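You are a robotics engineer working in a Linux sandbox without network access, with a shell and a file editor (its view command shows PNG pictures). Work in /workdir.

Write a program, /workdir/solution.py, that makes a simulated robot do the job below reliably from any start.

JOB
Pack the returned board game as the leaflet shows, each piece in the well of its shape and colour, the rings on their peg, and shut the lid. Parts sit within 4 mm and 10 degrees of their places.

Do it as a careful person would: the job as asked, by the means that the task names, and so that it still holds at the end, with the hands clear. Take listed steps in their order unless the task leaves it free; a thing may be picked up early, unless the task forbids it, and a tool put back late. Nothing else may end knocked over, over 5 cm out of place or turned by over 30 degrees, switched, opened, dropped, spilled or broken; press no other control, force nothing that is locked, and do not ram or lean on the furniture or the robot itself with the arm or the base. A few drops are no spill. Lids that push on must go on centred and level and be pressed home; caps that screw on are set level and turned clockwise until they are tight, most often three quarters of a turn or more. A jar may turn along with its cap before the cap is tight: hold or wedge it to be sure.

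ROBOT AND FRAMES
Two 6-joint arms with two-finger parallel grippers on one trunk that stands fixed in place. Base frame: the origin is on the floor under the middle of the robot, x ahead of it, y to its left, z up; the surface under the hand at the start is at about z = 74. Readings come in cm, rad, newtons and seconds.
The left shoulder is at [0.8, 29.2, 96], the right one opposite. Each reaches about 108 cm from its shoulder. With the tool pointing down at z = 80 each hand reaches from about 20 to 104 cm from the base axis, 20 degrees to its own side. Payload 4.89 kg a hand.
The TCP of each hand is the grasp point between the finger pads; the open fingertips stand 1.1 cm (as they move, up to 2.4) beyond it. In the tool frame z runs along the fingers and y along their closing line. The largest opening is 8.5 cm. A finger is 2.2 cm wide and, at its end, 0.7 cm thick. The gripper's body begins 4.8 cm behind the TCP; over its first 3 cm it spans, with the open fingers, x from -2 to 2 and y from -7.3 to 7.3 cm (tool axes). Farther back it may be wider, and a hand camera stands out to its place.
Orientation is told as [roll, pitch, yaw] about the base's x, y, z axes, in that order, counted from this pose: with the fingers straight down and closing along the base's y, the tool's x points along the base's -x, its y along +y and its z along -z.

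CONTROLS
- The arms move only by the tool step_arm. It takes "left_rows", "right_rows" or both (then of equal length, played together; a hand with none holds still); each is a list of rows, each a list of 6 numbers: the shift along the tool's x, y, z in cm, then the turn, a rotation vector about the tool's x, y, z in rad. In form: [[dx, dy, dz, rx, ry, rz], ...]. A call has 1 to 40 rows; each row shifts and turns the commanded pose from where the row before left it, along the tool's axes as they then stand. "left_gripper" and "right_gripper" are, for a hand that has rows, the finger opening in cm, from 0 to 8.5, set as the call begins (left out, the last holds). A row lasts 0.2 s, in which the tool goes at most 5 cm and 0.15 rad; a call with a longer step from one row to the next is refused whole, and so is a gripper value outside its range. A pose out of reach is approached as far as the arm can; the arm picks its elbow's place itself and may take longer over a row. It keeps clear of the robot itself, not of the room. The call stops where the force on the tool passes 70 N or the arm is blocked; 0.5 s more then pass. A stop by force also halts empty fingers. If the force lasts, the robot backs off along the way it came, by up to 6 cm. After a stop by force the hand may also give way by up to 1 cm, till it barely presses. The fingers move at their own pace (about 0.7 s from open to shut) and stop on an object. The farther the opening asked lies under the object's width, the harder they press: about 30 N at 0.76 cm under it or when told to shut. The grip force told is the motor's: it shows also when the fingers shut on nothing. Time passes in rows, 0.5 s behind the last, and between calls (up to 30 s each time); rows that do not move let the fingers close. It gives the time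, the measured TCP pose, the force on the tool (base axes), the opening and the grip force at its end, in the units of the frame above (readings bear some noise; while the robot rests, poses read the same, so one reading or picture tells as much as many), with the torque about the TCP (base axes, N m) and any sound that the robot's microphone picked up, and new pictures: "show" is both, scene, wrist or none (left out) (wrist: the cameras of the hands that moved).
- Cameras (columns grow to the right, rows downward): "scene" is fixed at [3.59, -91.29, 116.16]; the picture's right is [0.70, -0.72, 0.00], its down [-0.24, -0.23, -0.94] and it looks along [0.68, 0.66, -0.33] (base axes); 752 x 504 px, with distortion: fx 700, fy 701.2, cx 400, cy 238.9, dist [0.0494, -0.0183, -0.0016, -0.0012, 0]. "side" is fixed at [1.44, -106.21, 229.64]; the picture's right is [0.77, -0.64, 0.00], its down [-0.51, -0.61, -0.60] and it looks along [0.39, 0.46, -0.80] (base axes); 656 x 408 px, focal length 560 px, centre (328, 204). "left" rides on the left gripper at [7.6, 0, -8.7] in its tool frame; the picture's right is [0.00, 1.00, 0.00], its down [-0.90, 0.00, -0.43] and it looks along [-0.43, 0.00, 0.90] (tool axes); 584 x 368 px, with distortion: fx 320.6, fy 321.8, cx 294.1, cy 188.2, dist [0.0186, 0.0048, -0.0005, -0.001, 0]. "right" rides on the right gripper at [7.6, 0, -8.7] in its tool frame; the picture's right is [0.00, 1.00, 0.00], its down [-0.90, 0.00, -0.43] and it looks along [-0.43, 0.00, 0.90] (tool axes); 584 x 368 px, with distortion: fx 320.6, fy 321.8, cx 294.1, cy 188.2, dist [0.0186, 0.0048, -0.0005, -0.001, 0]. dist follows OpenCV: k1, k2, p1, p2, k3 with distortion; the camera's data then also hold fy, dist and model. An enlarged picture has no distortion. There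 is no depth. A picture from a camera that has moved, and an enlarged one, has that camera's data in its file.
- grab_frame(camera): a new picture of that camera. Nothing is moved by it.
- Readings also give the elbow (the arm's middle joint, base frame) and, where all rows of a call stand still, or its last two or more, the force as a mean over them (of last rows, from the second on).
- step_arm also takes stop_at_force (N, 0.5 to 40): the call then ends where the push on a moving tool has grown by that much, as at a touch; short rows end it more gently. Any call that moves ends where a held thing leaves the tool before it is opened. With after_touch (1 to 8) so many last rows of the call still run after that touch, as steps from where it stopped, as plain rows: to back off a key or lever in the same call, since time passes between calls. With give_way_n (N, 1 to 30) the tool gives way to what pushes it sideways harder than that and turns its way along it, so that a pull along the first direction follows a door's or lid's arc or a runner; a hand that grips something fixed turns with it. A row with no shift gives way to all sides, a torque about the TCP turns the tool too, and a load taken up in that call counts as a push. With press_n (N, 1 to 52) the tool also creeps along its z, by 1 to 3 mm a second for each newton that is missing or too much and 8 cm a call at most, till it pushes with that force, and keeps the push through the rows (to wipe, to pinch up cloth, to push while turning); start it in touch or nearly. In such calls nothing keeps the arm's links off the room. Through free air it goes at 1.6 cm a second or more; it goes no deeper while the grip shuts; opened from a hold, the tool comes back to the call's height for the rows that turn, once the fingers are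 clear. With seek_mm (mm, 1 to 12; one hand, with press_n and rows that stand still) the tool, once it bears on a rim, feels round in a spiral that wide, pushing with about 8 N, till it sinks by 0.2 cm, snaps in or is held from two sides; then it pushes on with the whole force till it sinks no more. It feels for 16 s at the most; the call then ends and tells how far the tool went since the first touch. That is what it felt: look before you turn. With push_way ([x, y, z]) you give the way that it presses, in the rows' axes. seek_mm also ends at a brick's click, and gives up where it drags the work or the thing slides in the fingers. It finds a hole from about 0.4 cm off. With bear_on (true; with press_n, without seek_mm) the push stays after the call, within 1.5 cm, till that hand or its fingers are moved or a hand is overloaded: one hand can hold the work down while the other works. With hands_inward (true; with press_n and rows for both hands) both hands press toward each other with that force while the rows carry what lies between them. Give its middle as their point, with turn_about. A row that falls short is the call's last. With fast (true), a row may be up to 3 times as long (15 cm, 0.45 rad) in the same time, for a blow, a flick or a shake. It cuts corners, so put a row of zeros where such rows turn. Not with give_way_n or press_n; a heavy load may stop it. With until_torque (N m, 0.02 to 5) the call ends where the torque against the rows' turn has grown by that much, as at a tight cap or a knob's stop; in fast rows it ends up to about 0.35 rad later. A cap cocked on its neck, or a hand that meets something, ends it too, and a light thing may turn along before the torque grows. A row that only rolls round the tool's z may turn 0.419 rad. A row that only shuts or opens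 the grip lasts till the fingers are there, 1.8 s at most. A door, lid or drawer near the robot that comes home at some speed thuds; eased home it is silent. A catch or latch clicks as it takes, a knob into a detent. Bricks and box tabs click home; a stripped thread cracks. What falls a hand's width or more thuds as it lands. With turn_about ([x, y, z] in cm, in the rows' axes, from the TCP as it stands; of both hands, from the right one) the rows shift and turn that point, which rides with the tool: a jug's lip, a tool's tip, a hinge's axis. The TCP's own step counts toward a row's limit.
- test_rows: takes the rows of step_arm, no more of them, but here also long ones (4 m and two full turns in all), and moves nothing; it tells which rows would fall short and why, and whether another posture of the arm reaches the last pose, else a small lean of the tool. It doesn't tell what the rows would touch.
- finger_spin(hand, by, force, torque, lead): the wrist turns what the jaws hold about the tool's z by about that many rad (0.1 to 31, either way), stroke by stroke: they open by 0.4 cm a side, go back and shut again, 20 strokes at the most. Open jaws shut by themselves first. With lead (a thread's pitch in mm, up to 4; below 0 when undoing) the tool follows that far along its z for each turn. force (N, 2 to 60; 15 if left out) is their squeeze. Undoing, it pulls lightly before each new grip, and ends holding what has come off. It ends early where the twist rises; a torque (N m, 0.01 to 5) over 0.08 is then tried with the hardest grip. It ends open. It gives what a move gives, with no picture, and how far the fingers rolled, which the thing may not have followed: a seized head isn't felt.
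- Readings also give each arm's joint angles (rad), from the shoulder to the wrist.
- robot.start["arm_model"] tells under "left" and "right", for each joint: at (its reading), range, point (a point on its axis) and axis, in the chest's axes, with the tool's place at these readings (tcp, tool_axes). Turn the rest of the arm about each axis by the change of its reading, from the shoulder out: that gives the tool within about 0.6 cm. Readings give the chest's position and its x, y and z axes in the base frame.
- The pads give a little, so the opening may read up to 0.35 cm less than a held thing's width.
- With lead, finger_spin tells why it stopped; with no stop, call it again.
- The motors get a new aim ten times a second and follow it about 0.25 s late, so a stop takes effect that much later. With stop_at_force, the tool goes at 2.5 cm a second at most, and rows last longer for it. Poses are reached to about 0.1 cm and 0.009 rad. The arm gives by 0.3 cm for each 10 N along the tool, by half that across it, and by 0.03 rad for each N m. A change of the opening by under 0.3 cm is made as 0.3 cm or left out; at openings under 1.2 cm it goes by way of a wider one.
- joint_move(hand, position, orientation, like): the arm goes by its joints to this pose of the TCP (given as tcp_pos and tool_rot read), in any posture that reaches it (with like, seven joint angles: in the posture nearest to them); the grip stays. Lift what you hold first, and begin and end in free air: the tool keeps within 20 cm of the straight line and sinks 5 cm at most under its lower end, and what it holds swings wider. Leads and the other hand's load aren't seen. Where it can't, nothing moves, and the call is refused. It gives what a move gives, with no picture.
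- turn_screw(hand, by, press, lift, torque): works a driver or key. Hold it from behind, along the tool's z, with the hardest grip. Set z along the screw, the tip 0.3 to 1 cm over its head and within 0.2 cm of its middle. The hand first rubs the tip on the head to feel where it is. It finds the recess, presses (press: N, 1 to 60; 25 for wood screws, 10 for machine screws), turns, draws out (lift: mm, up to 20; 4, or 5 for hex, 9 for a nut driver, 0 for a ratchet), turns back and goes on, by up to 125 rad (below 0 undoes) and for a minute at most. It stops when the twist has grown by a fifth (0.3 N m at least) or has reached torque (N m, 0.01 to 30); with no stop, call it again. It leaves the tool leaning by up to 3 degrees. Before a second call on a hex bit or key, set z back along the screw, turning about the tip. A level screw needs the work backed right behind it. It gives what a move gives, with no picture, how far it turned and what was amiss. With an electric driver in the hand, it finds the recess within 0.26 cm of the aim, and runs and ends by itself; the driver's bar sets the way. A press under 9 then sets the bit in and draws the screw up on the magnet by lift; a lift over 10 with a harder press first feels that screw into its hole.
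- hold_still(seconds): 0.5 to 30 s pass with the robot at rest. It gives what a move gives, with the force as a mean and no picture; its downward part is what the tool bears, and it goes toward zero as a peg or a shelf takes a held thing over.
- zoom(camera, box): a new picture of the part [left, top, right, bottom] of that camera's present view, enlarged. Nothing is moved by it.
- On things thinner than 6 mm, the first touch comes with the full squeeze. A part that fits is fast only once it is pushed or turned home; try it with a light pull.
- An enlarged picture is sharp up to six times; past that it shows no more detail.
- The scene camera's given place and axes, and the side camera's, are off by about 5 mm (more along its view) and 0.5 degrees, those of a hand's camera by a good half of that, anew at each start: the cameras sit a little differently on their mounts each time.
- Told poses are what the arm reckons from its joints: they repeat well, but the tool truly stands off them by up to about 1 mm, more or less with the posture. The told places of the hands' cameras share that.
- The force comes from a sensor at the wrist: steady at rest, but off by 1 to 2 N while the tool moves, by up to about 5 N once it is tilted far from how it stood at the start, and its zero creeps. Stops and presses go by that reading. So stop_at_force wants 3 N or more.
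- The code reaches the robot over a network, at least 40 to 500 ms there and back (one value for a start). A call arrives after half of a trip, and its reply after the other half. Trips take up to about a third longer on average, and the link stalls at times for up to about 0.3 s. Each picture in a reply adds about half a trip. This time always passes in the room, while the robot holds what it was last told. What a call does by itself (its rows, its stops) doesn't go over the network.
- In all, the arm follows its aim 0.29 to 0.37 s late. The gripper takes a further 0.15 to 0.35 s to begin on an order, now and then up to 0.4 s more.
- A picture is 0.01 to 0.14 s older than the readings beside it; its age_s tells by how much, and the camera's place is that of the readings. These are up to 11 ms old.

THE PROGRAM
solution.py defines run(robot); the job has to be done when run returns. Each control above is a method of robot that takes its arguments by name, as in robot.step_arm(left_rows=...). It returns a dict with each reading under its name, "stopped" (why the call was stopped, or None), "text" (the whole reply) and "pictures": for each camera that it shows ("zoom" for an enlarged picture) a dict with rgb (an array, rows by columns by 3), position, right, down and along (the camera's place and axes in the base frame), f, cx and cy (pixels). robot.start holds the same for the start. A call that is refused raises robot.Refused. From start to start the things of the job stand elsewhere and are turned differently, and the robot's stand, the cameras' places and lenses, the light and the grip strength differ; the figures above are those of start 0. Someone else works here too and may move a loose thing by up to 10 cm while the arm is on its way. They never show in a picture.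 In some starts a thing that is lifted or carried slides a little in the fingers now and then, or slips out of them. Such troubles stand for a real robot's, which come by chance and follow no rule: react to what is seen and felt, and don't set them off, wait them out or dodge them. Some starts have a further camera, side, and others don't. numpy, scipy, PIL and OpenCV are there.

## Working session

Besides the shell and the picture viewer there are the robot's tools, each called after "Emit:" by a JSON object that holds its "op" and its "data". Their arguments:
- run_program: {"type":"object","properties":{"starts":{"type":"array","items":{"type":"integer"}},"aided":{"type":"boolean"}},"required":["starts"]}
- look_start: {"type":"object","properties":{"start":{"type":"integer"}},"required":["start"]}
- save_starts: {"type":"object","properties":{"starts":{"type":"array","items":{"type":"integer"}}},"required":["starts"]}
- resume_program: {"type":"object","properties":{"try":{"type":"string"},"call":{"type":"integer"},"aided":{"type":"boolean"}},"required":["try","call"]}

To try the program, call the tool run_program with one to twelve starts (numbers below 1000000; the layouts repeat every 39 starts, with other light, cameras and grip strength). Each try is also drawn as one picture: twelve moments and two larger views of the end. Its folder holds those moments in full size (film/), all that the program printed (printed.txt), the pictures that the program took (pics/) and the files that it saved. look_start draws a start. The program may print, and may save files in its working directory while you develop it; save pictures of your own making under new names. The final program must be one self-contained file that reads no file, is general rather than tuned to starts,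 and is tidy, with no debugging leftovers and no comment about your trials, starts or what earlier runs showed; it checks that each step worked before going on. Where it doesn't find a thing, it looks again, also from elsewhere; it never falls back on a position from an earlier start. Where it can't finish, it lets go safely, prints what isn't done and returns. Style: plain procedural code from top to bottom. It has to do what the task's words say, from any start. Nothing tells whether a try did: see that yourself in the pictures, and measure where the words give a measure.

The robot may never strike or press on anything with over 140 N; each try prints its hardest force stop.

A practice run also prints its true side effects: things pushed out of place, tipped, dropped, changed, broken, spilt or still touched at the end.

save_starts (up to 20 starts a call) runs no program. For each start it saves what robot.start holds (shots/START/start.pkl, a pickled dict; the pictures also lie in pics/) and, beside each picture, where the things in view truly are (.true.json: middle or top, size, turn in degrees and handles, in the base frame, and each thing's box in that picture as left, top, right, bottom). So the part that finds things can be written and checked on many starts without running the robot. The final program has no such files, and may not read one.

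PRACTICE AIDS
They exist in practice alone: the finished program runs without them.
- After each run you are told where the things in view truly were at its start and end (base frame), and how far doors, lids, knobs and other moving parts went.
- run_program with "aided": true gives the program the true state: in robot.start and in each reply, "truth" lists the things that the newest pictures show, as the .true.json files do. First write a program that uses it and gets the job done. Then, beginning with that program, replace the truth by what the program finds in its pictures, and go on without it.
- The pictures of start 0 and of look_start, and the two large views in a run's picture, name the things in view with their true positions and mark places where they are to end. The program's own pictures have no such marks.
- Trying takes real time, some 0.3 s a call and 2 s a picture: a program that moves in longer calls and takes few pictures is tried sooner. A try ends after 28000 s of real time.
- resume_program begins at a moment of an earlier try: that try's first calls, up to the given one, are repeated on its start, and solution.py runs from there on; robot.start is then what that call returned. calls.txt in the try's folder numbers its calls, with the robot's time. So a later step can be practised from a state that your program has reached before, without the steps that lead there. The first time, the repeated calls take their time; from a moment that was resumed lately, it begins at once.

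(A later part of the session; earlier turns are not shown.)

Emit:
{"op": "run_program", "data": {"starts": [108,1,2,3,4,5,6,7,8,9], "aided": true}}

```text
start 108: the program ran to its end; ended at 2130 s after 598 calls; force stops 0; side effects: none; picture: runs/039_start108/film.png
truly, at the start (base frame, cm): wooden game case middle [71.5, -10.0, 76.2], turned -90.0 degrees; purple card pack middle [54.6, 24.6, 76.1], turned -111.0 degrees; teal card pack middle [75.1, -46.6, 76.1], turned -134.0 degrees; white die middle [54.5, 3.0, 74.9], turned -54.0 degrees; white die middle [65.5, 25.9, 74.9], turned -2.0 degrees; red boat middle [80.0, 17.3, 75.3], turned 48.0 degrees; blue boat middle [56.7, -32.8, 75.3], turned -135.0 degrees; green boat middle [90.7, -3.8, 75.3], turned -94.0 degrees; yellow boat middle [85.7, -47.6, 75.3], turned -99.0 degrees; island tile middle [83.8, 24.2, 74.9], turned 19.0 degrees; island tile middle [62.2, -56.2, 74.9], turned 96.0 degrees; island tile middle [63.5, 34.4, 74.9], turned -162.0 degrees; life ring middle [90.9, 31.0, 74.5], turned 9.0 degrees; life ring middle [54.8, 13.7, 74.5], turned -127.0 degrees; life ring middle [61.7, -47.6, 74.5], turned -17.0 degrees; sand timer middle [66.7, -33.8, 76.2], turned -94.0 degrees
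truly, at the end (base frame, cm): wooden game case middle [71.5, -10.0, 76.2], turned -90.0 degrees; purple card pack middle [54.6, 24.6, 76.1], turned -111.0 degrees; teal card pack middle [75.1, -46.6, 76.1], turned -134.0 degrees; white die middle [54.5, 3.0, 74.9], turned -54.0 degrees; white die middle [65.5, 25.9, 74.9], turned -2.0 degrees; red boat middle [80.0, 17.3, 75.3], turned 48.0 degrees; blue boat middle [56.7, -32.8, 75.3], turned -135.0 degrees; green boat middle [69.4, -13.8, 75.9], turned -90.0 degrees; yellow boat middle [69.3, -21.5, 75.9], turned -90.0 degrees; island tile middle [83.8, 24.2, 74.9], turned 19.0 degrees; island tile middle [62.2, -56.2, 74.9], turned 96.0 degrees; island tile middle [63.5, 34.4, 74.9], turned -162.0 degrees; life ring middle [90.9, 31.0, 74.5], turned 9.0 degrees; life ring middle [54.8, 13.7, 74.5], turned -127.0 degrees; life ring middle [61.7, -47.6, 74.5], turned -17.0 degrees; sand timer middle [74.3, -16.4, 76.8], turned -150.0 degrees
The black sand timer slipped out of the fingers.
Round 0 filled True [ 0.2 -0.1  2.2] calls 140
The black sand timer slipped out of the fingers.
Round 1 filled True [ 0.3 -0.   2.2] calls 206
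The black sand timer slipped out of the fingers.
Round 2 filled True [ 0.  -0.   2.2] calls 256
The black sand timer slipped out of the fingers.
The black sand timer slipped out of the fingers.
Round 3 filled True [ 0.1 -0.   2.2] calls 344
The black sand timer slipped out of the fingers.
Round 4 filled True [0.2 0.1 2.2] calls 395
The black sand timer slipped out of the fingers.
Round 5 filled True [ 0.  -0.2  2.2] calls 545
The black sand timer slipped out of the fingers.
Round 6 filled True [0.  0.  2.2] calls 598
Took 2133 s real, 598 calls

start 1: the program ran to its end; ended at 3690 s after 1138 calls; force stops 0; side effects: none; picture: runs/039_start1/film.png
truly, at the start (base frame, cm): wooden game case middle [70.2, -11.0, 76.2], turned -6.0 degrees; purple card pack middle [65.3, 49.3, 76.1], turned -95.0 degrees; teal card pack middle [92.1, -51.5, 76.1], turned -72.0 degrees; white die middle [72.7, 22.6, 74.9], turned -146.0 degrees; white die middle [78.9, 9.2, 74.9], turned 120.0 degrees; red boat middle [84.6, 32.4, 75.3], turned 85.0 degrees; blue boat middle [75.8, -40.4, 75.3], turned -147.0 degrees; green boat middle [66.3, 22.0, 75.3], turned -132.0 degrees; yellow boat middle [94.5, -11.6, 75.3], turned -39.0 degrees; island tile middle [55.8, 26.3, 74.9], turned 62.0 degrees; island tile middle [89.3, -30.8, 74.9], turned -90.0 degrees; island tile middle [82.8, 41.7, 74.9], turned 14.0 degrees; life ring middle [56.7, 40.8, 74.5], turned 98.0 degrees; life ring middle [62.0, 34.4, 74.5], turned 93.0 degrees; life ring middle [88.5, -42.2, 74.5], turned -175.0 degrees; sand timer middle [60.4, -36.2, 76.2], turned -130.0 degrees
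truly, at the end (base frame, cm): wooden game case middle [70.2, -11.0, 76.2], turned -6.0 degrees; purple card pack middle [65.3, 49.3, 76.1], turned -95.0 degrees; teal card pack middle [92.1, -51.5, 76.1], turned -72.0 degrees; white die middle [72.7, 22.6, 74.9], turned -146.0 degrees; white die middle [78.9, 9.2, 74.9], turned 120.0 degrees; red boat middle [84.6, 32.4, 75.3], turned 85.0 degrees; blue boat middle [75.8, -40.4, 75.3], turned -147.0 degrees; green boat middle [73.8, -13.7, 75.9], turned -7.0 degrees; yellow boat middle [81.5, -14.4, 75.9], turned -6.0 degrees; island tile middle [55.8, 26.3, 74.9], turned 62.0 degrees; island tile middle [89.3, -30.8, 74.9], turned -90.0 degrees; island tile middle [82.8, 41.7, 74.9], turned 14.0 degrees; life ring middle [56.7, 40.8, 74.5], turned 98.0 degrees; life ring middle [62.0, 34.4, 74.5], turned 93.0 degrees; life ring middle [88.5, -42.2, 74.5], turned -175.0 degrees; sand timer middle [76.8, -8.8, 76.8], turned -126.0 degrees
The black sand timer slipped out of the fingers.
Round 0 filled True [0.1 0.1 2.2] calls 149
The black sand timer slipped out of the fingers.
Round 1 filled True [-0.1 -0.2  2.2] calls 321
The black sand timer slipped out of the fingers.
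Round 2 filled True [ 0.  -0.1  2.2] calls 375
The black sand timer slipped out of the fingers.
Round 3 filled True [ 0.  -0.   2.2] calls 488
The black sand timer slipped out of the fingers.
Round 4 filled True [ 0.1 -0.1  2.2] calls 956
The black sand timer slipped out of the fingers.
Round 5 filled True [ 0.  -0.1  2.2] calls 1058
The black sand timer slipped out of the fingers.
Round 6 filled True [-0.1 -0.   2.2] calls 1138
Took 3195 s real, 1138 calls

start 2: the program ran to its end; ended at 1443 s after 379 calls; force stops 0; side effects: none; picture: runs/039_start2/film.png
truly, at the start (base frame, cm): wooden game case middle [72.3, -0.2, 76.2], turned 180.0 degrees; purple card pack middle [60.6, 19.2, 76.1], turned 80.0 degrees; teal card pack middle [75.6, -30.8, 76.1], turned 11.0 degrees; white die middle [77.6, 33.9, 74.9], turned 79.0 degrees; white die middle [80.6, 17.5, 74.9], turned -104.0 degrees; red boat middle [62.9, 42.8, 75.3], turned 162.0 degrees; blue boat middle [97.4, -3.8, 75.3], turned 141.0 degrees; green boat middle [88.9, 18.2, 75.3], turned 98.0 degrees; yellow boat middle [73.3, -41.9, 75.3], turned 172.0 degrees; island tile middle [74.3, 19.2, 74.9], turned 72.0 degrees; island tile middle [78.7, -51.1, 74.9], turned 144.0 degrees; island tile middle [71.9, 37.5, 74.9], turned 166.0 degrees; life ring middle [88.5, 37.2, 74.5], turned -26.0 degrees; life ring middle [60.1, 32.1, 74.5], turned -56.0 degrees; life ring middle [56.3, -37.6, 74.5], turned 62.0 degrees; sand timer middle [71.5, -17.5, 76.2], turned 67.0 degrees
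truly, at the end (base frame, cm): wooden game case middle [72.4, -0.1, 76.2], turned 179.0 degrees; purple card pack middle [60.6, 19.2, 76.1], turned 80.0 degrees; teal card pack middle [75.6, -30.8, 76.1], turned 11.0 degrees; white die middle [77.6, 33.9, 74.9], turned 79.0 degrees; white die middle [80.6, 17.5, 74.9], turned -104.0 degrees; red boat middle [62.9, 42.8, 75.3], turned 162.0 degrees; blue boat middle [97.4, -3.8, 75.3], turned 141.0 degrees; green boat middle [68.6, 2.1, 75.9], turned 180.0 degrees; yellow boat middle [60.8, 2.2, 75.9], turned 180.0 degrees; island tile middle [74.3, 19.2, 74.9], turned 72.0 degrees; island tile middle [78.7, -51.1, 74.9], turned 144.0 degrees; island tile middle [71.9, 37.5, 74.9], turned 166.0 degrees; life ring middle [88.5, 37.2, 74.5], turned -26.0 degrees; life ring middle [60.1, 32.1, 74.5], turned -56.0 degrees; life ring middle [56.3, -37.6, 74.5], turned 62.0 degrees; sand timer middle [66.2, -6.7, 77.6], turned 49.0 degrees
Round 0 filled True [ 0.1 -0.   2.2] calls 148
The black sand timer slipped out of the fingers.
Round 1 filled True [-0.  -0.   2.2] calls 258
The black sand timer slipped out of the fingers.
Round 2 filled False [-0.3  3.8  3. ] calls 379
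Took 1467 s real, 379 calls

start 3: the program ran to its end; ended at 2122 s after 625 calls; force stops 0; side effects: none; picture: runs/039_start3/film.png
truly, at the start (base frame, cm): wooden game case middle [77.7, -13.3, 76.2], turned -94.0 degrees; purple card pack middle [76.5, 10.2, 76.1], turned -23.0 degrees; teal card pack middle [59.0, -24.0, 76.1], turned 104.0 degrees; white die middle [79.5, 14.8, 74.9], turned -88.0 degrees; white die middle [59.0, 22.5, 74.9], turned -171.0 degrees; red boat middle [85.9, 17.6, 75.3], turned 9.0 degrees; blue boat middle [92.0, -57.5, 75.3], turned -36.0 degrees; green boat middle [61.3, 9.2, 75.3], turned -29.0 degrees; yellow boat middle [104.0, -27.6, 75.3], turned 143.0 degrees; island tile middle [64.8, 16.7, 74.9], turned -36.0 degrees; island tile middle [88.3, -40.5, 74.9], turned -117.0 degrees; island tile middle [90.0, 26.4, 74.9], turned -85.0 degrees; life ring middle [72.8, 18.5, 74.5], turned -10.0 degrees; life ring middle [76.4, 26.1, 74.5], turned -123.0 degrees; life ring middle [81.2, -41.1, 74.5], turned -26.0 degrees; sand timer middle [60.9, -5.0, 76.2], turned 135.0 degrees
truly, at the end (base frame, cm): wooden game case middle [77.6, -13.5, 76.2], turned -93.0 degrees; purple card pack middle [76.5, 10.2, 76.1], turned -23.0 degrees; teal card pack middle [59.0, -24.0, 76.1], turned 104.0 degrees; white die middle [79.5, 14.8, 74.9], turned -88.0 degrees; white die middle [59.0, 22.5, 74.9], turned -171.0 degrees; red boat middle [85.9, 17.6, 75.3], turned 9.0 degrees; blue boat middle [92.0, -57.5, 75.3], turned -36.0 degrees; green boat middle [75.2, -17.2, 75.9], turned -93.0 degrees; yellow boat middle [74.8, -25.1, 75.9], turned -93.0 degrees; island tile middle [64.8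, 16.7, 74.9], turned -36.0 degrees; island tile middle [88.3, -40.5, 74.9], turned -117.0 degrees; island tile middle [90.0, 26.4, 74.9], turned -85.0 degrees; life ring middle [72.8, 18.5, 74.5], turned -10.0 degrees; life ring middle [76.4, 26.1, 74.5], turned -123.0 degrees; life ring middle [81.2, -41.1, 74.5], turned -26.0 degrees; sand timer middle [80.1, -20.0, 76.8], turned 87.0 degrees
The black sand timer slipped out of the fingers.
Round 0 filled True [-0.   0.1  2.2] calls 136
The black sand timer slipped out of the fingers.
Round 1 filled True [-0.   0.   2.2] calls 210
The black sand timer slipped out of the fingers.
Round 2 filled True [0.1 0.1 2.2] calls 277
The black sand timer slipped out of the fingers.
Round 3 filled True [ 0.1 -0.   2.2] calls 347
The black sand timer slipped out of the fingers.
Round 4 filled True [0.1 0.  2.2] calls 427
The black sand timer slipped out of the fingers.
Round 5 filled True [ 0.1 -0.1  2.2] calls 523
The black sand timer slipped out of the fingers.
Round 6 filled True [ 0.  -0.   2.2] calls 625
Took 1971 s real, 625 calls

start 4: the program ran to its end; ended at 1955 s after 563 calls; force stops 0; side effects: none; picture: runs/039_start4/film.png
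truly, at the start (base frame, cm): wooden game case middle [73.5, -5.7, 76.2], turned -91.0 degrees; purple card pack middle [55.4, 39.3, 76.1], turned -128.0 degrees; teal card pack middle [74.7, -29.8, 76.1], turned 0.0 degrees; white die middle [64.3, 33.1, 74.9], turned -120.0 degrees; white die middle [63.2, 40.9, 74.9], turned 53.0 degrees; red boat middle [62.7, 22.2, 75.3], turned -110.0 degrees; blue boat middle [62.9, -45.4, 75.3], turned -110.0 degrees; green boat middle [55.7, -10.1, 75.3], turned -165.0 degrees; yellow boat middle [88.9, -36.8, 75.3], turned 62.0 degrees; island tile middle [74.3, 22.2, 74.9], turned -29.0 degrees; island tile middle [73.1, -36.4, 74.9], turned -103.0 degrees; island tile middle [70.1, 15.8, 74.9], turned -92.0 degrees; life ring middle [85.2, 25.8, 74.5], turned -145.0 degrees; life ring middle [55.6, 12.0, 74.5], turned 117.0 degrees; life ring middle [59.5, -35.9, 74.5], turned -132.0 degrees; sand timer middle [94.0, -22.5, 76.2], turned 62.0 degrees
truly, at the end (base frame, cm): wooden game case middle [73.4, -5.7, 76.2], turned -91.0 degrees; purple card pack middle [55.4, 39.3, 76.1], turned -128.0 degrees; teal card pack middle [74.7, -29.8, 76.1], turned 0.0 degrees; white die middle [64.3, 33.1, 74.9], turned -120.0 degrees; white die middle [63.2, 40.9, 74.9], turned 53.0 degrees; red boat middle [62.7, 22.2, 75.3], turned -110.0 degrees; blue boat middle [62.9, -45.4, 75.3], turned -110.0 degrees; green boat middle [71.2, -9.4, 75.9], turned -91.0 degrees; yellow boat middle [71.0, -17.2, 75.9], turned -91.0 degrees; island tile middle [74.3, 22.2, 74.9], turned -29.0 degrees; island tile middle [73.1, -36.4, 74.9], turned -103.0 degrees; island tile middle [70.1, 15.8, 74.9], turned -92.0 degrees; life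 ring middle [85.2, 25.8, 74.5], turned -145.0 degrees; life ring middle [55.6, 12.0, 74.5], turned 117.0 degrees; life ring middle [59.5, -35.9, 74.5], turned -132.0 degrees; sand timer middle [76.1, -12.3, 76.8], turned -91.0 degrees
The black sand timer slipped out of the fingers.
Round 0 filled True [ 0.  -0.1  2.2] calls 178
The black sand timer slipped out of the fingers.
Round 1 filled True [-0.  -0.   2.2] calls 231
The black sand timer slipped out of the fingers.
Round 2 filled True [-0.  -0.   2.2] calls 280
The black sand timer slipped out of the fingers.
Round 3 filled True [-0.1 -0.1  2.2] calls 365
The black sand timer slipped out of the fingers.
Round 4 filled True [-0.1  0.2  2.2] calls 443
The black sand timer slipped out of the fingers.
Round 5 filled True [0.1 0.1 2.2] calls 512
The black sand timer slipped out of the fingers.
Round 6 filled True [ 0.2 -0.1  2.2] calls 563
Took 1815 s real, 563 calls

start 5: the program ran to its end; ended at 2265 s after 726 calls; force stops 0; side effects: none; picture: runs/039_start5/film.png
truly, at the start (base frame, cm): wooden game case middle [73.9, -5.6, 76.2], turned -84.0 degrees; purple card pack middle [66.2, 45.0, 76.1], turned 155.0 degrees; teal card pack middle [58.3, -37.2, 76.1], turned 124.0 degrees; white die middle [73.8, 26.5, 74.9], turned 62.0 degrees; white die middle [87.9, 39.2, 74.9], turned -145.0 degrees; red boat middle [66.2, 15.6, 75.3], turned -24.0 degrees; blue boat middle [66.6, -35.8, 75.3], turned -162.0 degrees; green boat middle [59.0, 22.8, 75.3], turned 153.0 degrees; yellow boat middle [90.4, -32.0, 75.3], turned -130.0 degrees; island tile middle [79.8, 33.7, 74.9], turned -64.0 degrees; island tile middle [56.1, -4.3, 74.9], turned 80.0 degrees; island tile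 middle [63.1, 31.4, 74.9], turned 114.0 degrees; life ring middle [57.0, 9.0, 74.5], turned 152.0 degrees; life ring middle [83.0, 16.8, 74.5], turned 157.0 degrees; life ring middle [71.9, -41.3, 74.5], turned 16.0 degrees; sand timer middle [81.5, -34.9, 76.2], turned -18.0 degrees
truly, at the end (base frame, cm): wooden game case middle [73.9, -5.7, 76.2], turned -84.0 degrees; purple card pack middle [66.2, 45.0, 76.1], turned 155.0 degrees; teal card pack middle [58.3, -37.2, 76.1], turned 124.0 degrees; white die middle [73.8, 26.5, 74.9], turned 62.0 degrees; white die middle [87.9, 39.2, 74.9], turned -145.0 degrees; red boat middle [66.2, 15.6, 75.3], turned -24.0 degrees; blue boat middle [66.6, -35.8, 75.3], turned -162.0 degrees; green boat middle [72.1, -10.0, 75.9], turned -84.0 degrees; yellow boat middle [72.9, -17.5, 75.9], turned -84.0 degrees; island tile middle [79.8, 33.7, 74.9], turned -64.0 degrees; island tile middle [56.1, -4.3, 74.9], turned 80.0 degrees; island tile middle [63.1, 31.4, 74.9], turned 114.0 degrees; life ring middle [57.0, 9.0, 74.5], turned 152.0 degrees; life ring middle [83.0, 16.8, 74.5], turned 157.0 degrees; life ring middle [71.9, -41.3, 74.5], turned 16.0 degrees; sand timer middle [77.4, -11.7, 76.8], turned 36.0 degrees
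The black sand timer slipped out of the fingers.
Round 0 filled True [0.2 0.  2.2] calls 105
The black sand timer slipped out of the fingers.
Round 1 filled True [0.  0.  2.2] calls 185
The black sand timer slipped out of the fingers.
Round 2 filled True [-0.   0.1  2.2] calls 272
The black sand timer slipped out of the fingers.
Round 3 filled True [ 0.  -0.1  2.2] calls 382
The black sand timer slipped out of the fingers.
Round 4 filled True [-0.2 -0.1  2.2] calls 460
The black sand timer slipped out of the fingers.
Round 5 filled True [-0.1 -0.1  2.2] calls 581
The black sand timer slipped out of the fingers.
Round 6 filled True [0.  0.1 2.2] calls 726
Took 2126 s real, 726 calls

start 6: the program ran to its end; ended at 1186 s after 273 calls; force stops 0; side effects: none; picture: runs/039_start6/film.png
truly, at the start (base frame, cm): wooden game case middle [75.2, 6.2, 76.2], turned -93.0 degrees; purple card pack middle [56.4, 16.5, 76.1], turned -50.0 degrees; teal card pack middle [62.3, -24.6, 76.1], turned -80.0 degrees; white die middle [60.1, 22.3, 74.9], turned 94.0 degrees; white die middle [63.1, 41.9, 74.9], turned 27.0 degrees; red boat middle [77.1, 50.0, 75.3], turned 27.0 degrees; blue boat middle [54.0, -27.4, 75.3], turned -124.0 degrees; green boat middle [82.1, 35.3, 75.3], turned -15.0 degrees; yellow boat middle [91.0, -29.0, 75.3], turned 92.0 degrees; island tile middle [57.4, 57.8, 74.9], turned -141.0 degrees; island tile middle [58.8, 5.0, 74.9], turned -158.0 degrees; island tile middle [71.3, 28.9, 74.9], turned 69.0 degrees; life ring middle [61.8, 29.0, 74.5], turned -62.0 degrees; life ring middle [68.4, 44.4, 74.5], turned 122.0 degrees; life ring middle [59.4, -15.0, 74.5], turned 132.0 degrees; sand timer middle [64.0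, -33.6, 76.2], turned -92.0 degrees
truly, at the end (base frame, cm): wooden game case middle [75.2, 6.2, 76.2], turned -93.0 degrees; purple card pack middle [56.4, 16.5, 76.1], turned -50.0 degrees; teal card pack middle [62.3, -24.6, 76.1], turned -80.0 degrees; white die middle [60.1, 22.3, 74.9], turned 94.0 degrees; white die middle [63.1, 41.9, 74.9], turned 27.0 degrees; red boat middle [77.1, 50.0, 75.3], turned 27.0 degrees; blue boat middle [54.0, -27.4, 75.3], turned -124.0 degrees; green boat middle [72.8, 2.4, 75.9], turned -93.0 degrees; yellow boat middle [72.4, -5.3, 75.9], turned -93.0 degrees; island tile middle [57.4, 57.8, 74.9], turned -141.0 degrees; island tile middle [58.8, 5.0, 74.9], turned -158.0 degrees; island tile middle [71.3, 28.9, 74.9], turned 69.0 degrees; life ring middle [61.8, 29.0, 74.5], turned -62.0 degrees; life ring middle [68.4, 44.4, 74.5], turned 122.0 degrees; life ring middle [59.4, -15.0, 74.5], turned 132.0 degrees; sand timer middle [70.1, -18.4, 75.2], turned -59.0 degrees
The black sand timer slipped out of the fingers.
Round 0 filled True [0.1 0.1 2.2] calls 109
The black sand timer slipped out of the fingers.
Round 1 filled False [18.3 -6.7  0.6] calls 273
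Took 1223 s real, 273 calls

start 7: the program ran to its end; ended at 1850 s after 495 calls; force stops 0; side effects: none; picture: runs/039_start7/film.png
truly, at the start (base frame, cm): wooden game case middle [73.1, -5.1, 76.2], turned -89.0 degrees; purple card pack middle [75.2, 32.9, 76.1], turned 137.0 degrees; teal card pack middle [67.9, -51.3, 76.1], turned -28.0 degrees; white die middle [79.8, 15.7, 74.9], turned 88.0 degrees; white die middle [76.9, 25.1, 74.9], turned -149.0 degrees; red boat middle [62.4, 17.9, 75.3], turned -8.0 degrees; blue boat middle [57.3, -43.6, 75.3], turned 63.0 degrees; green boat middle [62.9, 26.0, 75.3], turned 123.0 degrees; yellow boat middle [76.3, -43.7, 75.3], turned 164.0 degrees; island tile middle [71.1, 20.1, 74.9], turned 20.0 degrees; island tile middle [63.6, -28.7, 74.9], turned -126.0 degrees; island tile middle [78.8, 42.4, 74.9], turned -92.0 degrees; life ring middle [55.5, 36.4, 74.5], turned 128.0 degrees; life ring middle [90.8, 7.1, 74.5], turned 1.0 degrees; life ring middle [92.9, -20.0, 74.5], turned -172.0 degrees; sand timer middle [56.6, -28.4, 76.2], turned 99.0 degrees
truly, at the end (base frame, cm): wooden game case middle [73.0, -5.1, 76.2], turned -89.0 degrees; purple card pack middle [75.2, 32.9, 76.1], turned 137.0 degrees; teal card pack middle [67.9, -51.3, 76.1], turned -28.0 degrees; white die middle [79.8, 15.7, 74.9], turned 88.0 degrees; white die middle [76.9, 25.1, 74.9], turned -149.0 degrees; red boat middle [62.4, 17.9, 75.3], turned -8.0 degrees; blue boat middle [57.3, -43.6, 75.3], turned 63.0 degrees; green boat middle [70.9, -9.1, 75.9], turned -89.0 degrees; yellow boat middle [70.9, -16.6, 75.9], turned -89.0 degrees; island tile middle [71.1, 20.1, 74.9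], turned 20.0 degrees; island tile middle [63.6, -28.7, 74.9], turned -126.0 degrees; island tile middle [78.8, 42.4, 74.9], turned -92.0 degrees; life ring middle [55.5, 36.4, 74.5], turned 128.0 degrees; life ring middle [78.1, -33.9, 74.5], turned -29.0 degrees; life ring middle [86.0, -30.0, 74.5], turned -173.0 degrees; sand timer middle [66.0, 28.0, 75.2], turned -60.0 degrees
The black sand timer slipped out of the fingers.
Round 0 filled True [-0.1  0.2  2.2] calls 118
The black sand timer slipped out of the fingers.
Round 1 filled True [-0.1  0.1  2.2] calls 170
The black sand timer slipped out of the fingers.
Round 2 filled True [0.1 0.1 2.2] calls 265
The black sand timer slipped out of the fingers.
Round 3 filled False [-39.6  -8.9   0.6] calls 495
Took 1830 s real, 495 calls

start 8: the program ran to its end; ended at 1857 s after 558 calls; force stops 0; side effects: none; picture: runs/039_start8/film.png
truly, at the start (base frame, cm): wooden game case middle [81.2, -6.0, 76.2], turned -90.0 degrees; purple card pack middle [63.1, 16.3, 76.1], turned 63.0 degrees; teal card pack middle [88.2, -48.2, 76.1], turned -167.0 degrees; white die middle [78.8, 46.0, 74.9], turned -134.0 degrees; white die middle [86.1, 17.5, 74.9], turned -63.0 degrees; red boat middle [74.1, 24.9, 75.3], turned 20.0 degrees; blue boat middle [90.8, -28.0, 75.3], turned -126.0 degrees; green boat middle [69.7, 32.6, 75.3], turned -88.0 degrees; yellow boat middle [95.0, -44.5, 75.3], turned -111.0 degrees; island tile middle [72.9, 17.9, 74.9], turned 34.0 degrees; island tile middle [66.1, -30.2, 74.9], turned -112.0 degrees; island tile middle [82.0, 39.0, 74.9], turned -18.0 degrees; life ring middle [92.2, 20.4, 74.5], turned -11.0 degrees; life ring middle [80.8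, 16.7, 74.5], turned 77.0 degrees; life ring middle [93.1, -35.5, 74.5], turned 63.0 degrees; sand timer middle [86.8, -41.2, 76.2], turned -81.0 degrees
truly, at the end (base frame, cm): wooden game case middle [81.2, -6.0, 76.2], turned -90.0 degrees; purple card pack middle [63.1, 16.3, 76.1], turned 63.0 degrees; teal card pack middle [88.2, -48.2, 76.1], turned -167.0 degrees; white die middle [78.8, 46.0, 74.9], turned -134.0 degrees; white die middle [86.1, 17.5, 74.9], turned -63.0 degrees; red boat middle [74.1, 24.9, 75.3], turned 20.0 degrees; blue boat middle [90.8, -28.0, 75.3], turned -126.0 degrees; green boat middle [79.0, -9.9, 75.9], turned -90.0 degrees; yellow boat middle [79.1, -17.6, 75.9], turned -90.0 degrees; island tile middle [72.9, 17.9, 74.9], turned 34.0 degrees; island tile middle [66.1, -30.2, 74.9], turned -112.0 degrees; island tile middle [82.0, 39.0, 74.9], turned -18.0 degrees; life ring middle [92.2, 20.4, 74.5], turned -11.0 degrees; life ring middle [80.8, 16.7, 74.5], turned 77.0 degrees; life ring middle [93.1, -35.5, 74.5], turned 63.0 degrees; sand timer middle [84.1, -12.4, 76.8], turned 30.0 degrees
The black sand timer slipped out of the fingers.
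Round 0 filled True [0.1 0.  2.2] calls 185
The black sand timer slipped out of the fingers.
Round 1 filled True [-0.   0.1  2.2] calls 237
The black sand timer slipped out of the fingers.
Round 2 filled True [-0.   0.1  2.2] calls 290
The black sand timer slipped out of the fingers.
Round 3 filled True [-0.   0.1  2.2] calls 344
The black sand timer slipped out of the fingers.
Round 4 filled True [-0.   0.   2.2] calls 425
The black sand timer slipped out of the fingers.
Round 5 filled True [-0.1  0.   2.2] calls 478
The black sand timer slipped out of the fingers.
Round 6 filled True [-0.   0.1  2.2] calls 558
Took 1718 s real, 558 calls

start 9: the program ran to its end; ended at 1187 s after 306 calls; force stops 0; side effects: none; picture: runs/039_start9/film.png
truly, at the start (base frame, cm): wooden game case middle [79.1, -3.9, 76.2], turned -175.0 degrees; purple card pack middle [71.6, 32.7, 76.1], turned 28.0 degrees; teal card pack middle [68.6, -40.6, 76.1], turned 106.0 degrees; white die middle [74.8, 21.3, 74.9], turned 61.0 degrees; white die middle [84.7, 11.6, 74.9], turned -159.0 degrees; red boat middle [85.1, 35.6, 75.3], turned -86.0 degrees; blue boat middle [60.9, -46.1, 75.3], turned 151.0 degrees; green boat middle [59.2, 16.9, 75.3], turned -146.0 degrees; yellow boat middle [85.7, -40.7, 75.3], turned 149.0 degrees; island tile middle [69.1, 15.8, 74.9], turned -26.0 degrees; island tile middle [74.2, -30.7, 74.9], turned -176.0 degrees; island tile middle [57.3, 46.6, 74.9], turned 173.0 degrees; life ring middle [61.4, 28.5, 74.5], turned -37.0 degrees; life ring middle [90.4, 20.5, 74.5], turned 80.0 degrees; life ring middle [83.8, -59.8, 74.5], turned 16.0 degrees; sand timer middle [76.2, -51.3, 76.2], turned 118.0 degrees
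truly, at the end (base frame, cm): wooden game case middle [79.1, -3.8, 76.2], turned -175.0 degrees; purple card pack middle [71.6, 32.7, 76.1], turned 28.0 degrees; teal card pack middle [68.6, -40.6, 76.1], turned 106.0 degrees; white die middle [74.8, 21.3, 74.9], turned 61.0 degrees; white die middle [84.7, 11.6, 74.9], turned -159.0 degrees; red boat middle [85.1, 35.6, 75.3], turned -86.0 degrees; blue boat middle [60.9, -46.1, 75.3], turned 151.0 degrees; green boat middle [75.1, -1.9, 75.9], turned -175.0 degrees; yellow boat middle [67.4, -2.7, 75.9], turned -175.0 degrees; island tile middle [69.1, 15.8, 74.9], turned -26.0 degrees; island tile middle [74.2, -30.7, 74.9], turned -176.0 degrees; island tile middle [57.3, 46.6, 74.9], turned 173.0 degrees; life ring middle [61.4, 28.5, 74.5], turned -37.0 degrees; life ring middle [90.4, 20.5, 74.5], turned 80.0 degrees; life ring middle [83.8, -59.8, 74.5], turned 16.0 degrees; sand timer middle [59.9, 16.0, 75.2], turned -89.0 degrees
The black sand timer slipped out of the fingers.
Round 0 filled False [ 11.  -24.3   0.6] calls 306
Took 1235 s real, 306 calls
```

```bash
cd /workdir; for s in 9 6; do echo "== $s"; grep -v "picture at\|   case " runs/039_start$s/dev.txt | tail -75 | cut -c1-150; done; ls -la runs/039_start9 | head -20; du -sh runs/039*
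```

```text
== 9
   TIMER 10 views 3 score 0.29 err 9.36 up 0.74 at [ 26.5 -23.2   2.2] true [ 17.3 -21.6   1.2]
   examine sand timer black 3 0.29 [ 26.5 -23.2   2.2] 42
   search sand timer [60. 16. 75.] 150 left
   search sand timer [72. 20. 75.] 150 left
   search sand timer [60. -8. 75.] 150 right
   search sand timer [ 64. -18.  75.] 150 None
   search sand timer [94. 24. 75.] 150 right
   search sand timer [ 72. -18.  75.] 150 None
   search sand timer [96.  8. 75.] 150 right
   search sand timer [96. 30. 75.] 122 None
   search sand timer [ 82. -16.  75.] 120 None
   search sand timer [ 90. -16.  75.] 111 None
   search sand timer [ 98. -14.  75.] 101 left
   search sand timer [ 96. -20.  75.] 35 right
   search sand timer [116.   8.  75.] 21 None
   search sand timer [118.  16.  75.] 16 None
   search sand timer [118.  24.  75.] 12 None
   search sand timer [118. -32.  75.] 11 right
   no plan []
   sand [0. 0.]
   TIMER 11 views 3 score 0.08 err 30.78 up 1.0 at [-6.3 -1.9  2.8] true [ 17.3 -21.5   1.2]
   examine sand timer black 3 0.08 [-6.3 -1.9  2.8] 2
   sand [0.5 0.5]
   TIMER 12 views 3 score 0.19 err 23.0 up 0.76 at [27.3 -1.   3.3] true [ 17.4 -21.6   1.2]
   examine sand timer black 3 0.19 [27.3 -1.   3.3] 41
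   search sand timer [60. 16. 75.] 150 right
   search sand timer [76. 10. 75.] 150 right
   search sand timer [54. -6. 75.] 150 right
   search sand timer [60. 42. 75.] 150 left
   search sand timer [74. 38. 75.] 150 left
   sand [16.6 16.9]
   TIMER 13 views 3 score 0.34 err 11.33 up -0.78 at [ 26.1 -28.5   2.3] true [ 17.3 -21.5   1.2]
   examine sand timer black 3 0.34 [ 26.1 -28.5   2.3] 141
   search sand timer [58. 14. 75.] 150 left
   search sand timer [60.  2. 75.] 150 left
   search sand timer [ 64. -18.  75.] 150 None
   search sand timer [ 72. -18.  75.] 150 None
   search sand timer [ 80. -16.  75.] 150 None
   search sand timer [96.  8. 75.] 150 left
   search sand timer [96. 28. 75.] 150 None
   search sand timer [ 68. -24.  75.] 150 right
   search sand timer [ 88. -16.  75.] 150 None
   search sand timer [ 96. -16.  75.] 150 None
   search sand timer [94. 50. 75.] 150 left
   search sand timer [104. -16.  75.] 150 right
   search sand timer [ 58. -42.  75.] 150 right
   search sand timer [116.   8.  75.] 102 None
   search sand timer [118.  16.  75.] 97 None
   search sand timer [118.  24.  75.] 93 None
   no plan []
   behind 0 32 (np.float64(15.223373741763593), 'left', array([ 1.  , 19.5 ,  0.96,  0.35,  1.  ]))
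   ajar 116 0.9386702
   search sand timer [ 64. -18.  75.] 94 right
   search sand timer [96. 28. 75.] 92 None
   search sand timer [116.   8.  75.] 89 None
   search sand timer [118.  16.  75.] 84 None
   search sand timer [118.  24.  75.] 80 None
   search sand timer [118.   0.  75.] 79 right
   search sand timer [104. -32.  75.] 70 right
   search sand timer [ 66. -56.  75.] 46 right
   search sand timer [ 98. -64.  75.] 11 right
   raised 114.5 114.5 0.0
   search sand timer [96. 28. 75.] 12 None
   search sand timer [116.   8.  75.] 9 None
   search sand timer [118.  16.  75.] 5 None
   search sand timer [118.  24.  75.] 1 None
   no plan []
   sand [ 9.2 11.5]
   TIMER 14 views 3 score 0.16 err 46.15 up -0.81 at [-14.5  11.6   5.8] true [ 17.4 -21.4   1.2]
   examine sand timer black 3 0.16 [-14.5  11.6   5.8] 144
   sand [0. 0.]
   TIMER 15 views 3 score 0.17 err 26.08 up 1.0 at [6.9 2.4 2.8] true [ 17.4 -21.5   1.2]
   examine sand timer black 3 0.17 [6.9 2.4 2.8] 4
Round 0 filled False [ 11.  -24.3   0.6] calls 306
Took 1235 s real, 306 calls
== 6
   search sand timer [98. 52. 75.] 34 None
   search sand timer [82. 60. 75.] 33 right
   search sand timer [120.  44.  75.] 29 None
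   search sand timer [104.  58.  75.] 27 None
   fit 0.76 True 0.0
   take right [94.9 -3. ] 0.68 0.02 0.06 32 2.2
   grip 0.84 [0.02 0.07 0.01]
   load 0.77 0.79 [ 0.   -0.01 -0.  ] [ 0. -0. -0.]
   relayed [ 70.  -18.   76.4] 1.0
   search sand timer [88. 20. 75.] 76 None
   search sand timer [106.  10.  75.] 74 None
   search sand timer [94. 24. 75.] 73 None
   search sand timer [120. -36.  75.] 72 None
   search sand timer [116.  12.  75.] 68 None
   search sand timer [120. -44.  75.] 60 None
   search sand timer [96. 36. 75.] 56 None
   search sand timer [120. -52.  75.] 54 None
   search sand timer [118.  20.  75.] 53 None
   search sand timer [118.  28.  75.] 44 None
   search sand timer [120.  36.  75.] 37 None
   search sand timer [98. 52. 75.] 33 None
   search sand timer [120.  44.  75.] 32 None
   search sand timer [80. 62. 75.] 30 None
   search sand timer [104.  58.  75.] 27 None
   search sand timer [112.  58.  75.] 18 None
   raised 115.0 115.0 0.0
   search sand timer [88. 20. 75.] 76 None
   search sand timer [106.  10.  75.] 74 None
   search sand timer [94. 24. 75.] 73 None
   search sand timer [120. -36.  75.] 72 None
   search sand timer [116.  12.  75.] 68 None
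   search sand timer [120. -44.  75.] 60 None
   search sand timer [96. 36. 75.] 56 None
   search sand timer [120. -52.  75.] 54 None
   search sand timer [118.  20.  75.] 53 None
   search sand timer [118.  28.  75.] 44 None
   search sand timer [120.  36.  75.] 37 None
   search sand timer [98. 52. 75.] 33 None
   search sand timer [120.  44.  75.] 32 None
   search sand timer [80. 62. 75.] 30 left
   search sand timer [104.  58.  75.] 9 None
   search sand timer [118.  56.  75.] 8 None
   no plan []
   sand [0. 0.]
   TIMER 6 views 3 score 0.13 err 34.43 up 0.99 at [-9.6 -2.2  2.9] true [24.7 -3.9  1.2]
   examine sand timer black 3 0.13 [-9.6 -2.2  2.9] 6
   sand [2.9 5.3]
   TIMER 7 views 3 score 0.19 err 2.62 up -0.34 at [22.4 -3.8  2.4] true [24.8 -4.   1.2]
   examine sand timer black 3 0.19 [22.4 -3.8  2.4] 110
   search sand timer [ 70. -18.  75.] 150 left
   search sand timer [ 86. -12.  75.] 150 right
   search sand timer [88. -6. 75.] 150 None
   search sand timer [ 94. -10.  75.] 150 right
   search sand timer [88.  2. 75.] 150 None
   search sand timer [62.  8. 75.] 150 right
   search sand timer [ 60. -44.  75.] 150 right
   search sand timer [ 96. -36.  75.] 150 right
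   search sand timer [88. 10. 75.] 150 None
   search sand timer [94.  6. 75.] 150 None
   search sand timer [104.  -4.  75.] 150 right
   search sand timer [92. 16. 75.] 150 None
   search sand timer [72. 24. 75.] 150 left
   search sand timer [ 96. -54.  75.] 150 right
   search sand timer [106.  10.  75.] 150 None
   search sand timer [94. 24. 75.] 150 None
   no plan []
   behind 0 127 (0, None, None)
   sand [0. 0.]
   TIMER 8 views 3 score 0.13 err 27.44 up 0.99 at [-2.6 -2.2  2.9] true [24.8 -4.1  1.2]
   examine sand timer black 3 0.13 [-2.6 -2.2  2.9] 6
   sand [1.5 3. ]
   TIMER 9 views 3 score 0.24 err 0.97 up -0.08 at [25.5 -3.3  1.2] true [24.7 -3.9  1.2]
   examine sand timer black 3 0.24 [25.5 -3.3  1.2] 94
Round 1 filled False [18.3 -6.7  0.6] calls 273
Took 1223 s real, 273 calls
total 28088
drwxr-xr-x   4 agent agent     4096 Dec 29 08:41 .
drwxr-xr-x 197 agent agent     4096 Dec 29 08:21 ..
-rw-r--r--   1 agent agent     6331 Jan  1  1970 calls.txt
-rw-r--r--   1 agent agent 23326395 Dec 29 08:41 cases.pkl
-rw-r--r--   1 agent agent    12448 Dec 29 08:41 dev.txt
drwxr-xr-x   2 agent agent     4096 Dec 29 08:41 film
-rw-r--r--   1 agent agent  1806571 Jan  1  1970 film.png
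-rw-r--r--   1 agent agent  3442795 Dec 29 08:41 log.pkl
drwxr-xr-x   2 agent agent    12288 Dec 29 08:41 pics
-rw-r--r--   1 agent agent      128 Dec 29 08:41 printed.txt
-rw-r--r--   1 agent agent   120340 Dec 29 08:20 solution.py
-rw-r--r--   1 agent agent        5 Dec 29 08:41 states.pkl
166M	runs/039_start1
101M	runs/039_start108
56M	runs/039_start2
104M	runs/039_start3
85M	runs/039_start4
123M	runs/039_start5
57M	runs/039_start6
72M	runs/039_start7
97M	runs/039_start8
69M	runs/039_start9
```

```bash
cd /workdir; for s in 7 2; do echo "== $s"; grep -v "picture at\|   case " runs/039_start$s/dev.txt | tail -70 | cut -c1-150; done
```

```text
== 7
   search sand timer [116.  50.  75.] 4 None
   raised 115.3 115.3 0.0
   search sand timer [94. 28. 75.] 35 None
   search sand timer [116.  34.  75.] 31 None
   search sand timer [116.  42.  75.] 20 None
   search sand timer [118.  26.  75.] 12 None
   search sand timer [118.  18.  75.] 8 None
   search sand timer [116.  50.  75.] 4 None
   no plan []
   sand [28.2 28.7]
   TIMER 11 views 3 score 0.3 err 23.59 up -0.89 at [-15.6 -21.5   3.4] true [-33.3  -6.1   1.2]
   examine sand timer black 3 0.3 [-15.6 -21.5   3.4] 152
   sand [0. 0.]
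   TIMER 12 views 3 score 0.15 err 40.69 up 1.0 at [6.4 2.6 2.8] true [-33.3  -6.    1.2]
   examine sand timer black 3 0.15 [6.4 2.6 2.8] 0
   search sand timer [66. 28. 75.] 150 left
   search sand timer [72. 16. 75.] 150 left
   search sand timer [86. 12. 75.] 150 None
   search sand timer [76. 52. 75.] 150 left
   search sand timer [92. 20. 75.] 150 left
   search sand timer [94. 28. 75.] 150 None
   search sand timer [86.  4. 75.] 150 None
   search sand timer [60. -4. 75.] 150 left
   search sand timer [96.  8. 75.] 150 None
   search sand timer [86. -4. 75.] 150 None
   search sand timer [92.  0. 75.] 150 left
   search sand timer [104.   8.  75.] 150 right
   search sand timer [96. -4. 75.] 150 right
   search sand timer [ 86. -12.  75.] 150 None
   search sand timer [116.  34.  75.] 150 None
   search sand timer [116.  42.  75.] 150 None
   no plan []
   behind 0 71 (np.float64(15.223373741763593), 'right', array([ 1.  , 19.5 ,  0.96, -0.35,  1.  ]))
   ajar 93 1.0
   search sand timer [94. 28. 75.] 150 None
   search sand timer [116.  34.  75.] 150 None
   search sand timer [116.  42.  75.] 150 None
   search sand timer [118.  26.  75.] 150 None
   search sand timer [118.  18.  75.] 150 None
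   search sand timer [116.  50.  75.] 150 None
   search sand timer [ 84. -26.  75.] 150 left
   search sand timer [ 54. -28.  75.] 150 left
   search sand timer [ 58. -32.  75.] 150 left
   search sand timer [ 54. -36.  75.] 150 left
   search sand timer [ 60. -38.  75.] 150 left
   search sand timer [114. -18.  75.] 150 left
   search sand timer [ 56. -42.  75.] 148 left
   search sand timer [ 60. -46.  75.] 138 left
   search sand timer [ 54. -48.  75.] 121 left
   search sand timer [ 66. -50.  75.] 115 left
   raised 115.3 115.3 0.0
   search sand timer [94. 28. 75.] 150 None
   search sand timer [116.  34.  75.] 150 None
   search sand timer [116.  42.  75.] 150 None
   search sand timer [118.  26.  75.] 146 None
   search sand timer [118.  18.  75.] 142 None
   search sand timer [116.  50.  75.] 138 None
   search sand timer [ 60. -36.  75.] 134 right
   search sand timer [ 92. -52.  75.] 61 right
   search sand timer [ 54. -60.  75.] 9 right
   search sand timer [114. -64.  75.] 3 right
   no plan []
   sand [6.5 8.2]
   TIMER 13 views 3 score 0.09 err 33.53 up -1.0 at [ -3.3 -21.4   2.2] true [-33.2  -6.2   1.2]
   examine sand timer black 3 0.09 [ -3.3 -21.4   2.2] 180
   sand [9.1 9.4]
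   TIMER 14 views 3 score 0.29 err 35.11 up -0.74 at [ -1.7 -21.4   3.6] true [-33.2  -6.1   1.2]
   examine sand timer black 3 0.29 [ -1.7 -21.4   3.6] 138
Round 3 filled False [-39.6  -8.9   0.6] calls 495
Took 1830 s real, 495 calls
== 2
   search sand timer [114.  42.  75.] 21 None
   search sand timer [114.  50.  75.] 9 None
   search sand timer [116. -64.  75.] 2 right
   raised 114.7 114.7 0.0
   search sand timer [102.   8.  75.] 60 None
   search sand timer [ 98. -34.  75.] 57 None
   search sand timer [92. 26. 75.] 56 None
   search sand timer [116.  10.  75.] 54 None
   search sand timer [116.  18.  75.] 47 None
   search sand timer [116.  26.  75.] 39 None
   search sand timer [114.  34.  75.] 30 None
   search sand timer [114.  42.  75.] 19 None
   search sand timer [114.  50.  75.] 7 None
   no plan []
   sand [0. 0.]
   TIMER 7 views 3 score 0.03 err 13.5 up 1.0 at [-6.8  2.4  2.6] true [6.  6.5 3.6]
   examine sand timer black 3 0.03 [-6.8  2.4  2.6] 4
   sand [9.3 9.3]
   TIMER 8 views 3 score 0.33 err 21.68 up -0.82 at [20.9 -9.3  3.6] true [6.1 6.5 3.6]
   examine sand timer black 3 0.33 [20.9 -9.3  3.6] 145
   search sand timer [ 66. -14.  75.] 150 None
   search sand timer [ 74. -14.  75.] 150 None
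   search sand timer [ 58. -14.  75.] 150 None
   search sand timer [54. -6. 75.] 150 left
   search sand timer [ 70. -20.  75.] 150 right
   search sand timer [ 82. -14.  75.] 150 None
   search sand timer [90. -6. 75.] 150 right
   search sand timer [ 90. -12.  75.] 150 left
   search sand timer [ 90. -18.  75.] 150 right
   search sand timer [70. 20. 75.] 150 left
   search sand timer [ 92. -34.  75.] 150 right
   search sand timer [102.   8.  75.] 150 None
   search sand timer [ 98. -34.  75.] 150 None
   search sand timer [92. 26. 75.] 150 None
   search sand timer [ 62. -52.  75.] 150 right
   search sand timer [110.   6.  75.] 150 right
   no plan []
   behind 1 18 (np.float64(15.223373741763593), 'left', array([ 1.  , 19.5 ,  0.96,  0.35,  1.  ]))
   ajar 115 0.9631199
   search sand timer [102.   8.  75.] 150 None
   search sand timer [ 98. -34.  75.] 150 None
   search sand timer [92. 26. 75.] 150 None
   search sand timer [54. 42. 75.] 150 right
   search sand timer [90. 38. 75.] 85 right
   search sand timer [116.  10.  75.] 70 None
   search sand timer [116.  18.  75.] 63 None
   search sand timer [116.  26.  75.] 55 None
   search sand timer [ 96. -60.  75.] 46 right
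   search sand timer [114.  34.  75.] 30 None
   search sand timer [114.  42.  75.] 19 None
   search sand timer [114.  50.  75.] 7 None
   raised 114.7 114.7 0.0
   search sand timer [102.   8.  75.] 60 None
   search sand timer [ 98. -34.  75.] 57 None
   search sand timer [92. 26. 75.] 56 None
   search sand timer [116.  10.  75.] 54 None
   search sand timer [116.  18.  75.] 47 None
   search sand timer [116.  26.  75.] 39 None
   search sand timer [114.  34.  75.] 30 None
   search sand timer [114.  42.  75.] 19 None
   search sand timer [114.  50.  75.] 7 None
   no plan []
   sand [0. 0.]
   TIMER 9 views 3 score 0.03 err 17.6 up 0.02 at [-11.1   3.2   1.8] true [6.  6.6 3.6]
   examine sand timer black 3 0.03 [-11.1   3.2   1.8] 89
   sand [8.8 8.9]
   TIMER 10 views 3 score 0.34 err 22.18 up -0.81 at [21.2 -9.7  3.1] true [6.1 6.6 3.6]
   examine sand timer black 3 0.34 [21.2 -9.7  3.1] 144
Round 2 filled False [-0.3  3.8  3. ] calls 379
Took 1467 s real, 379 calls
```

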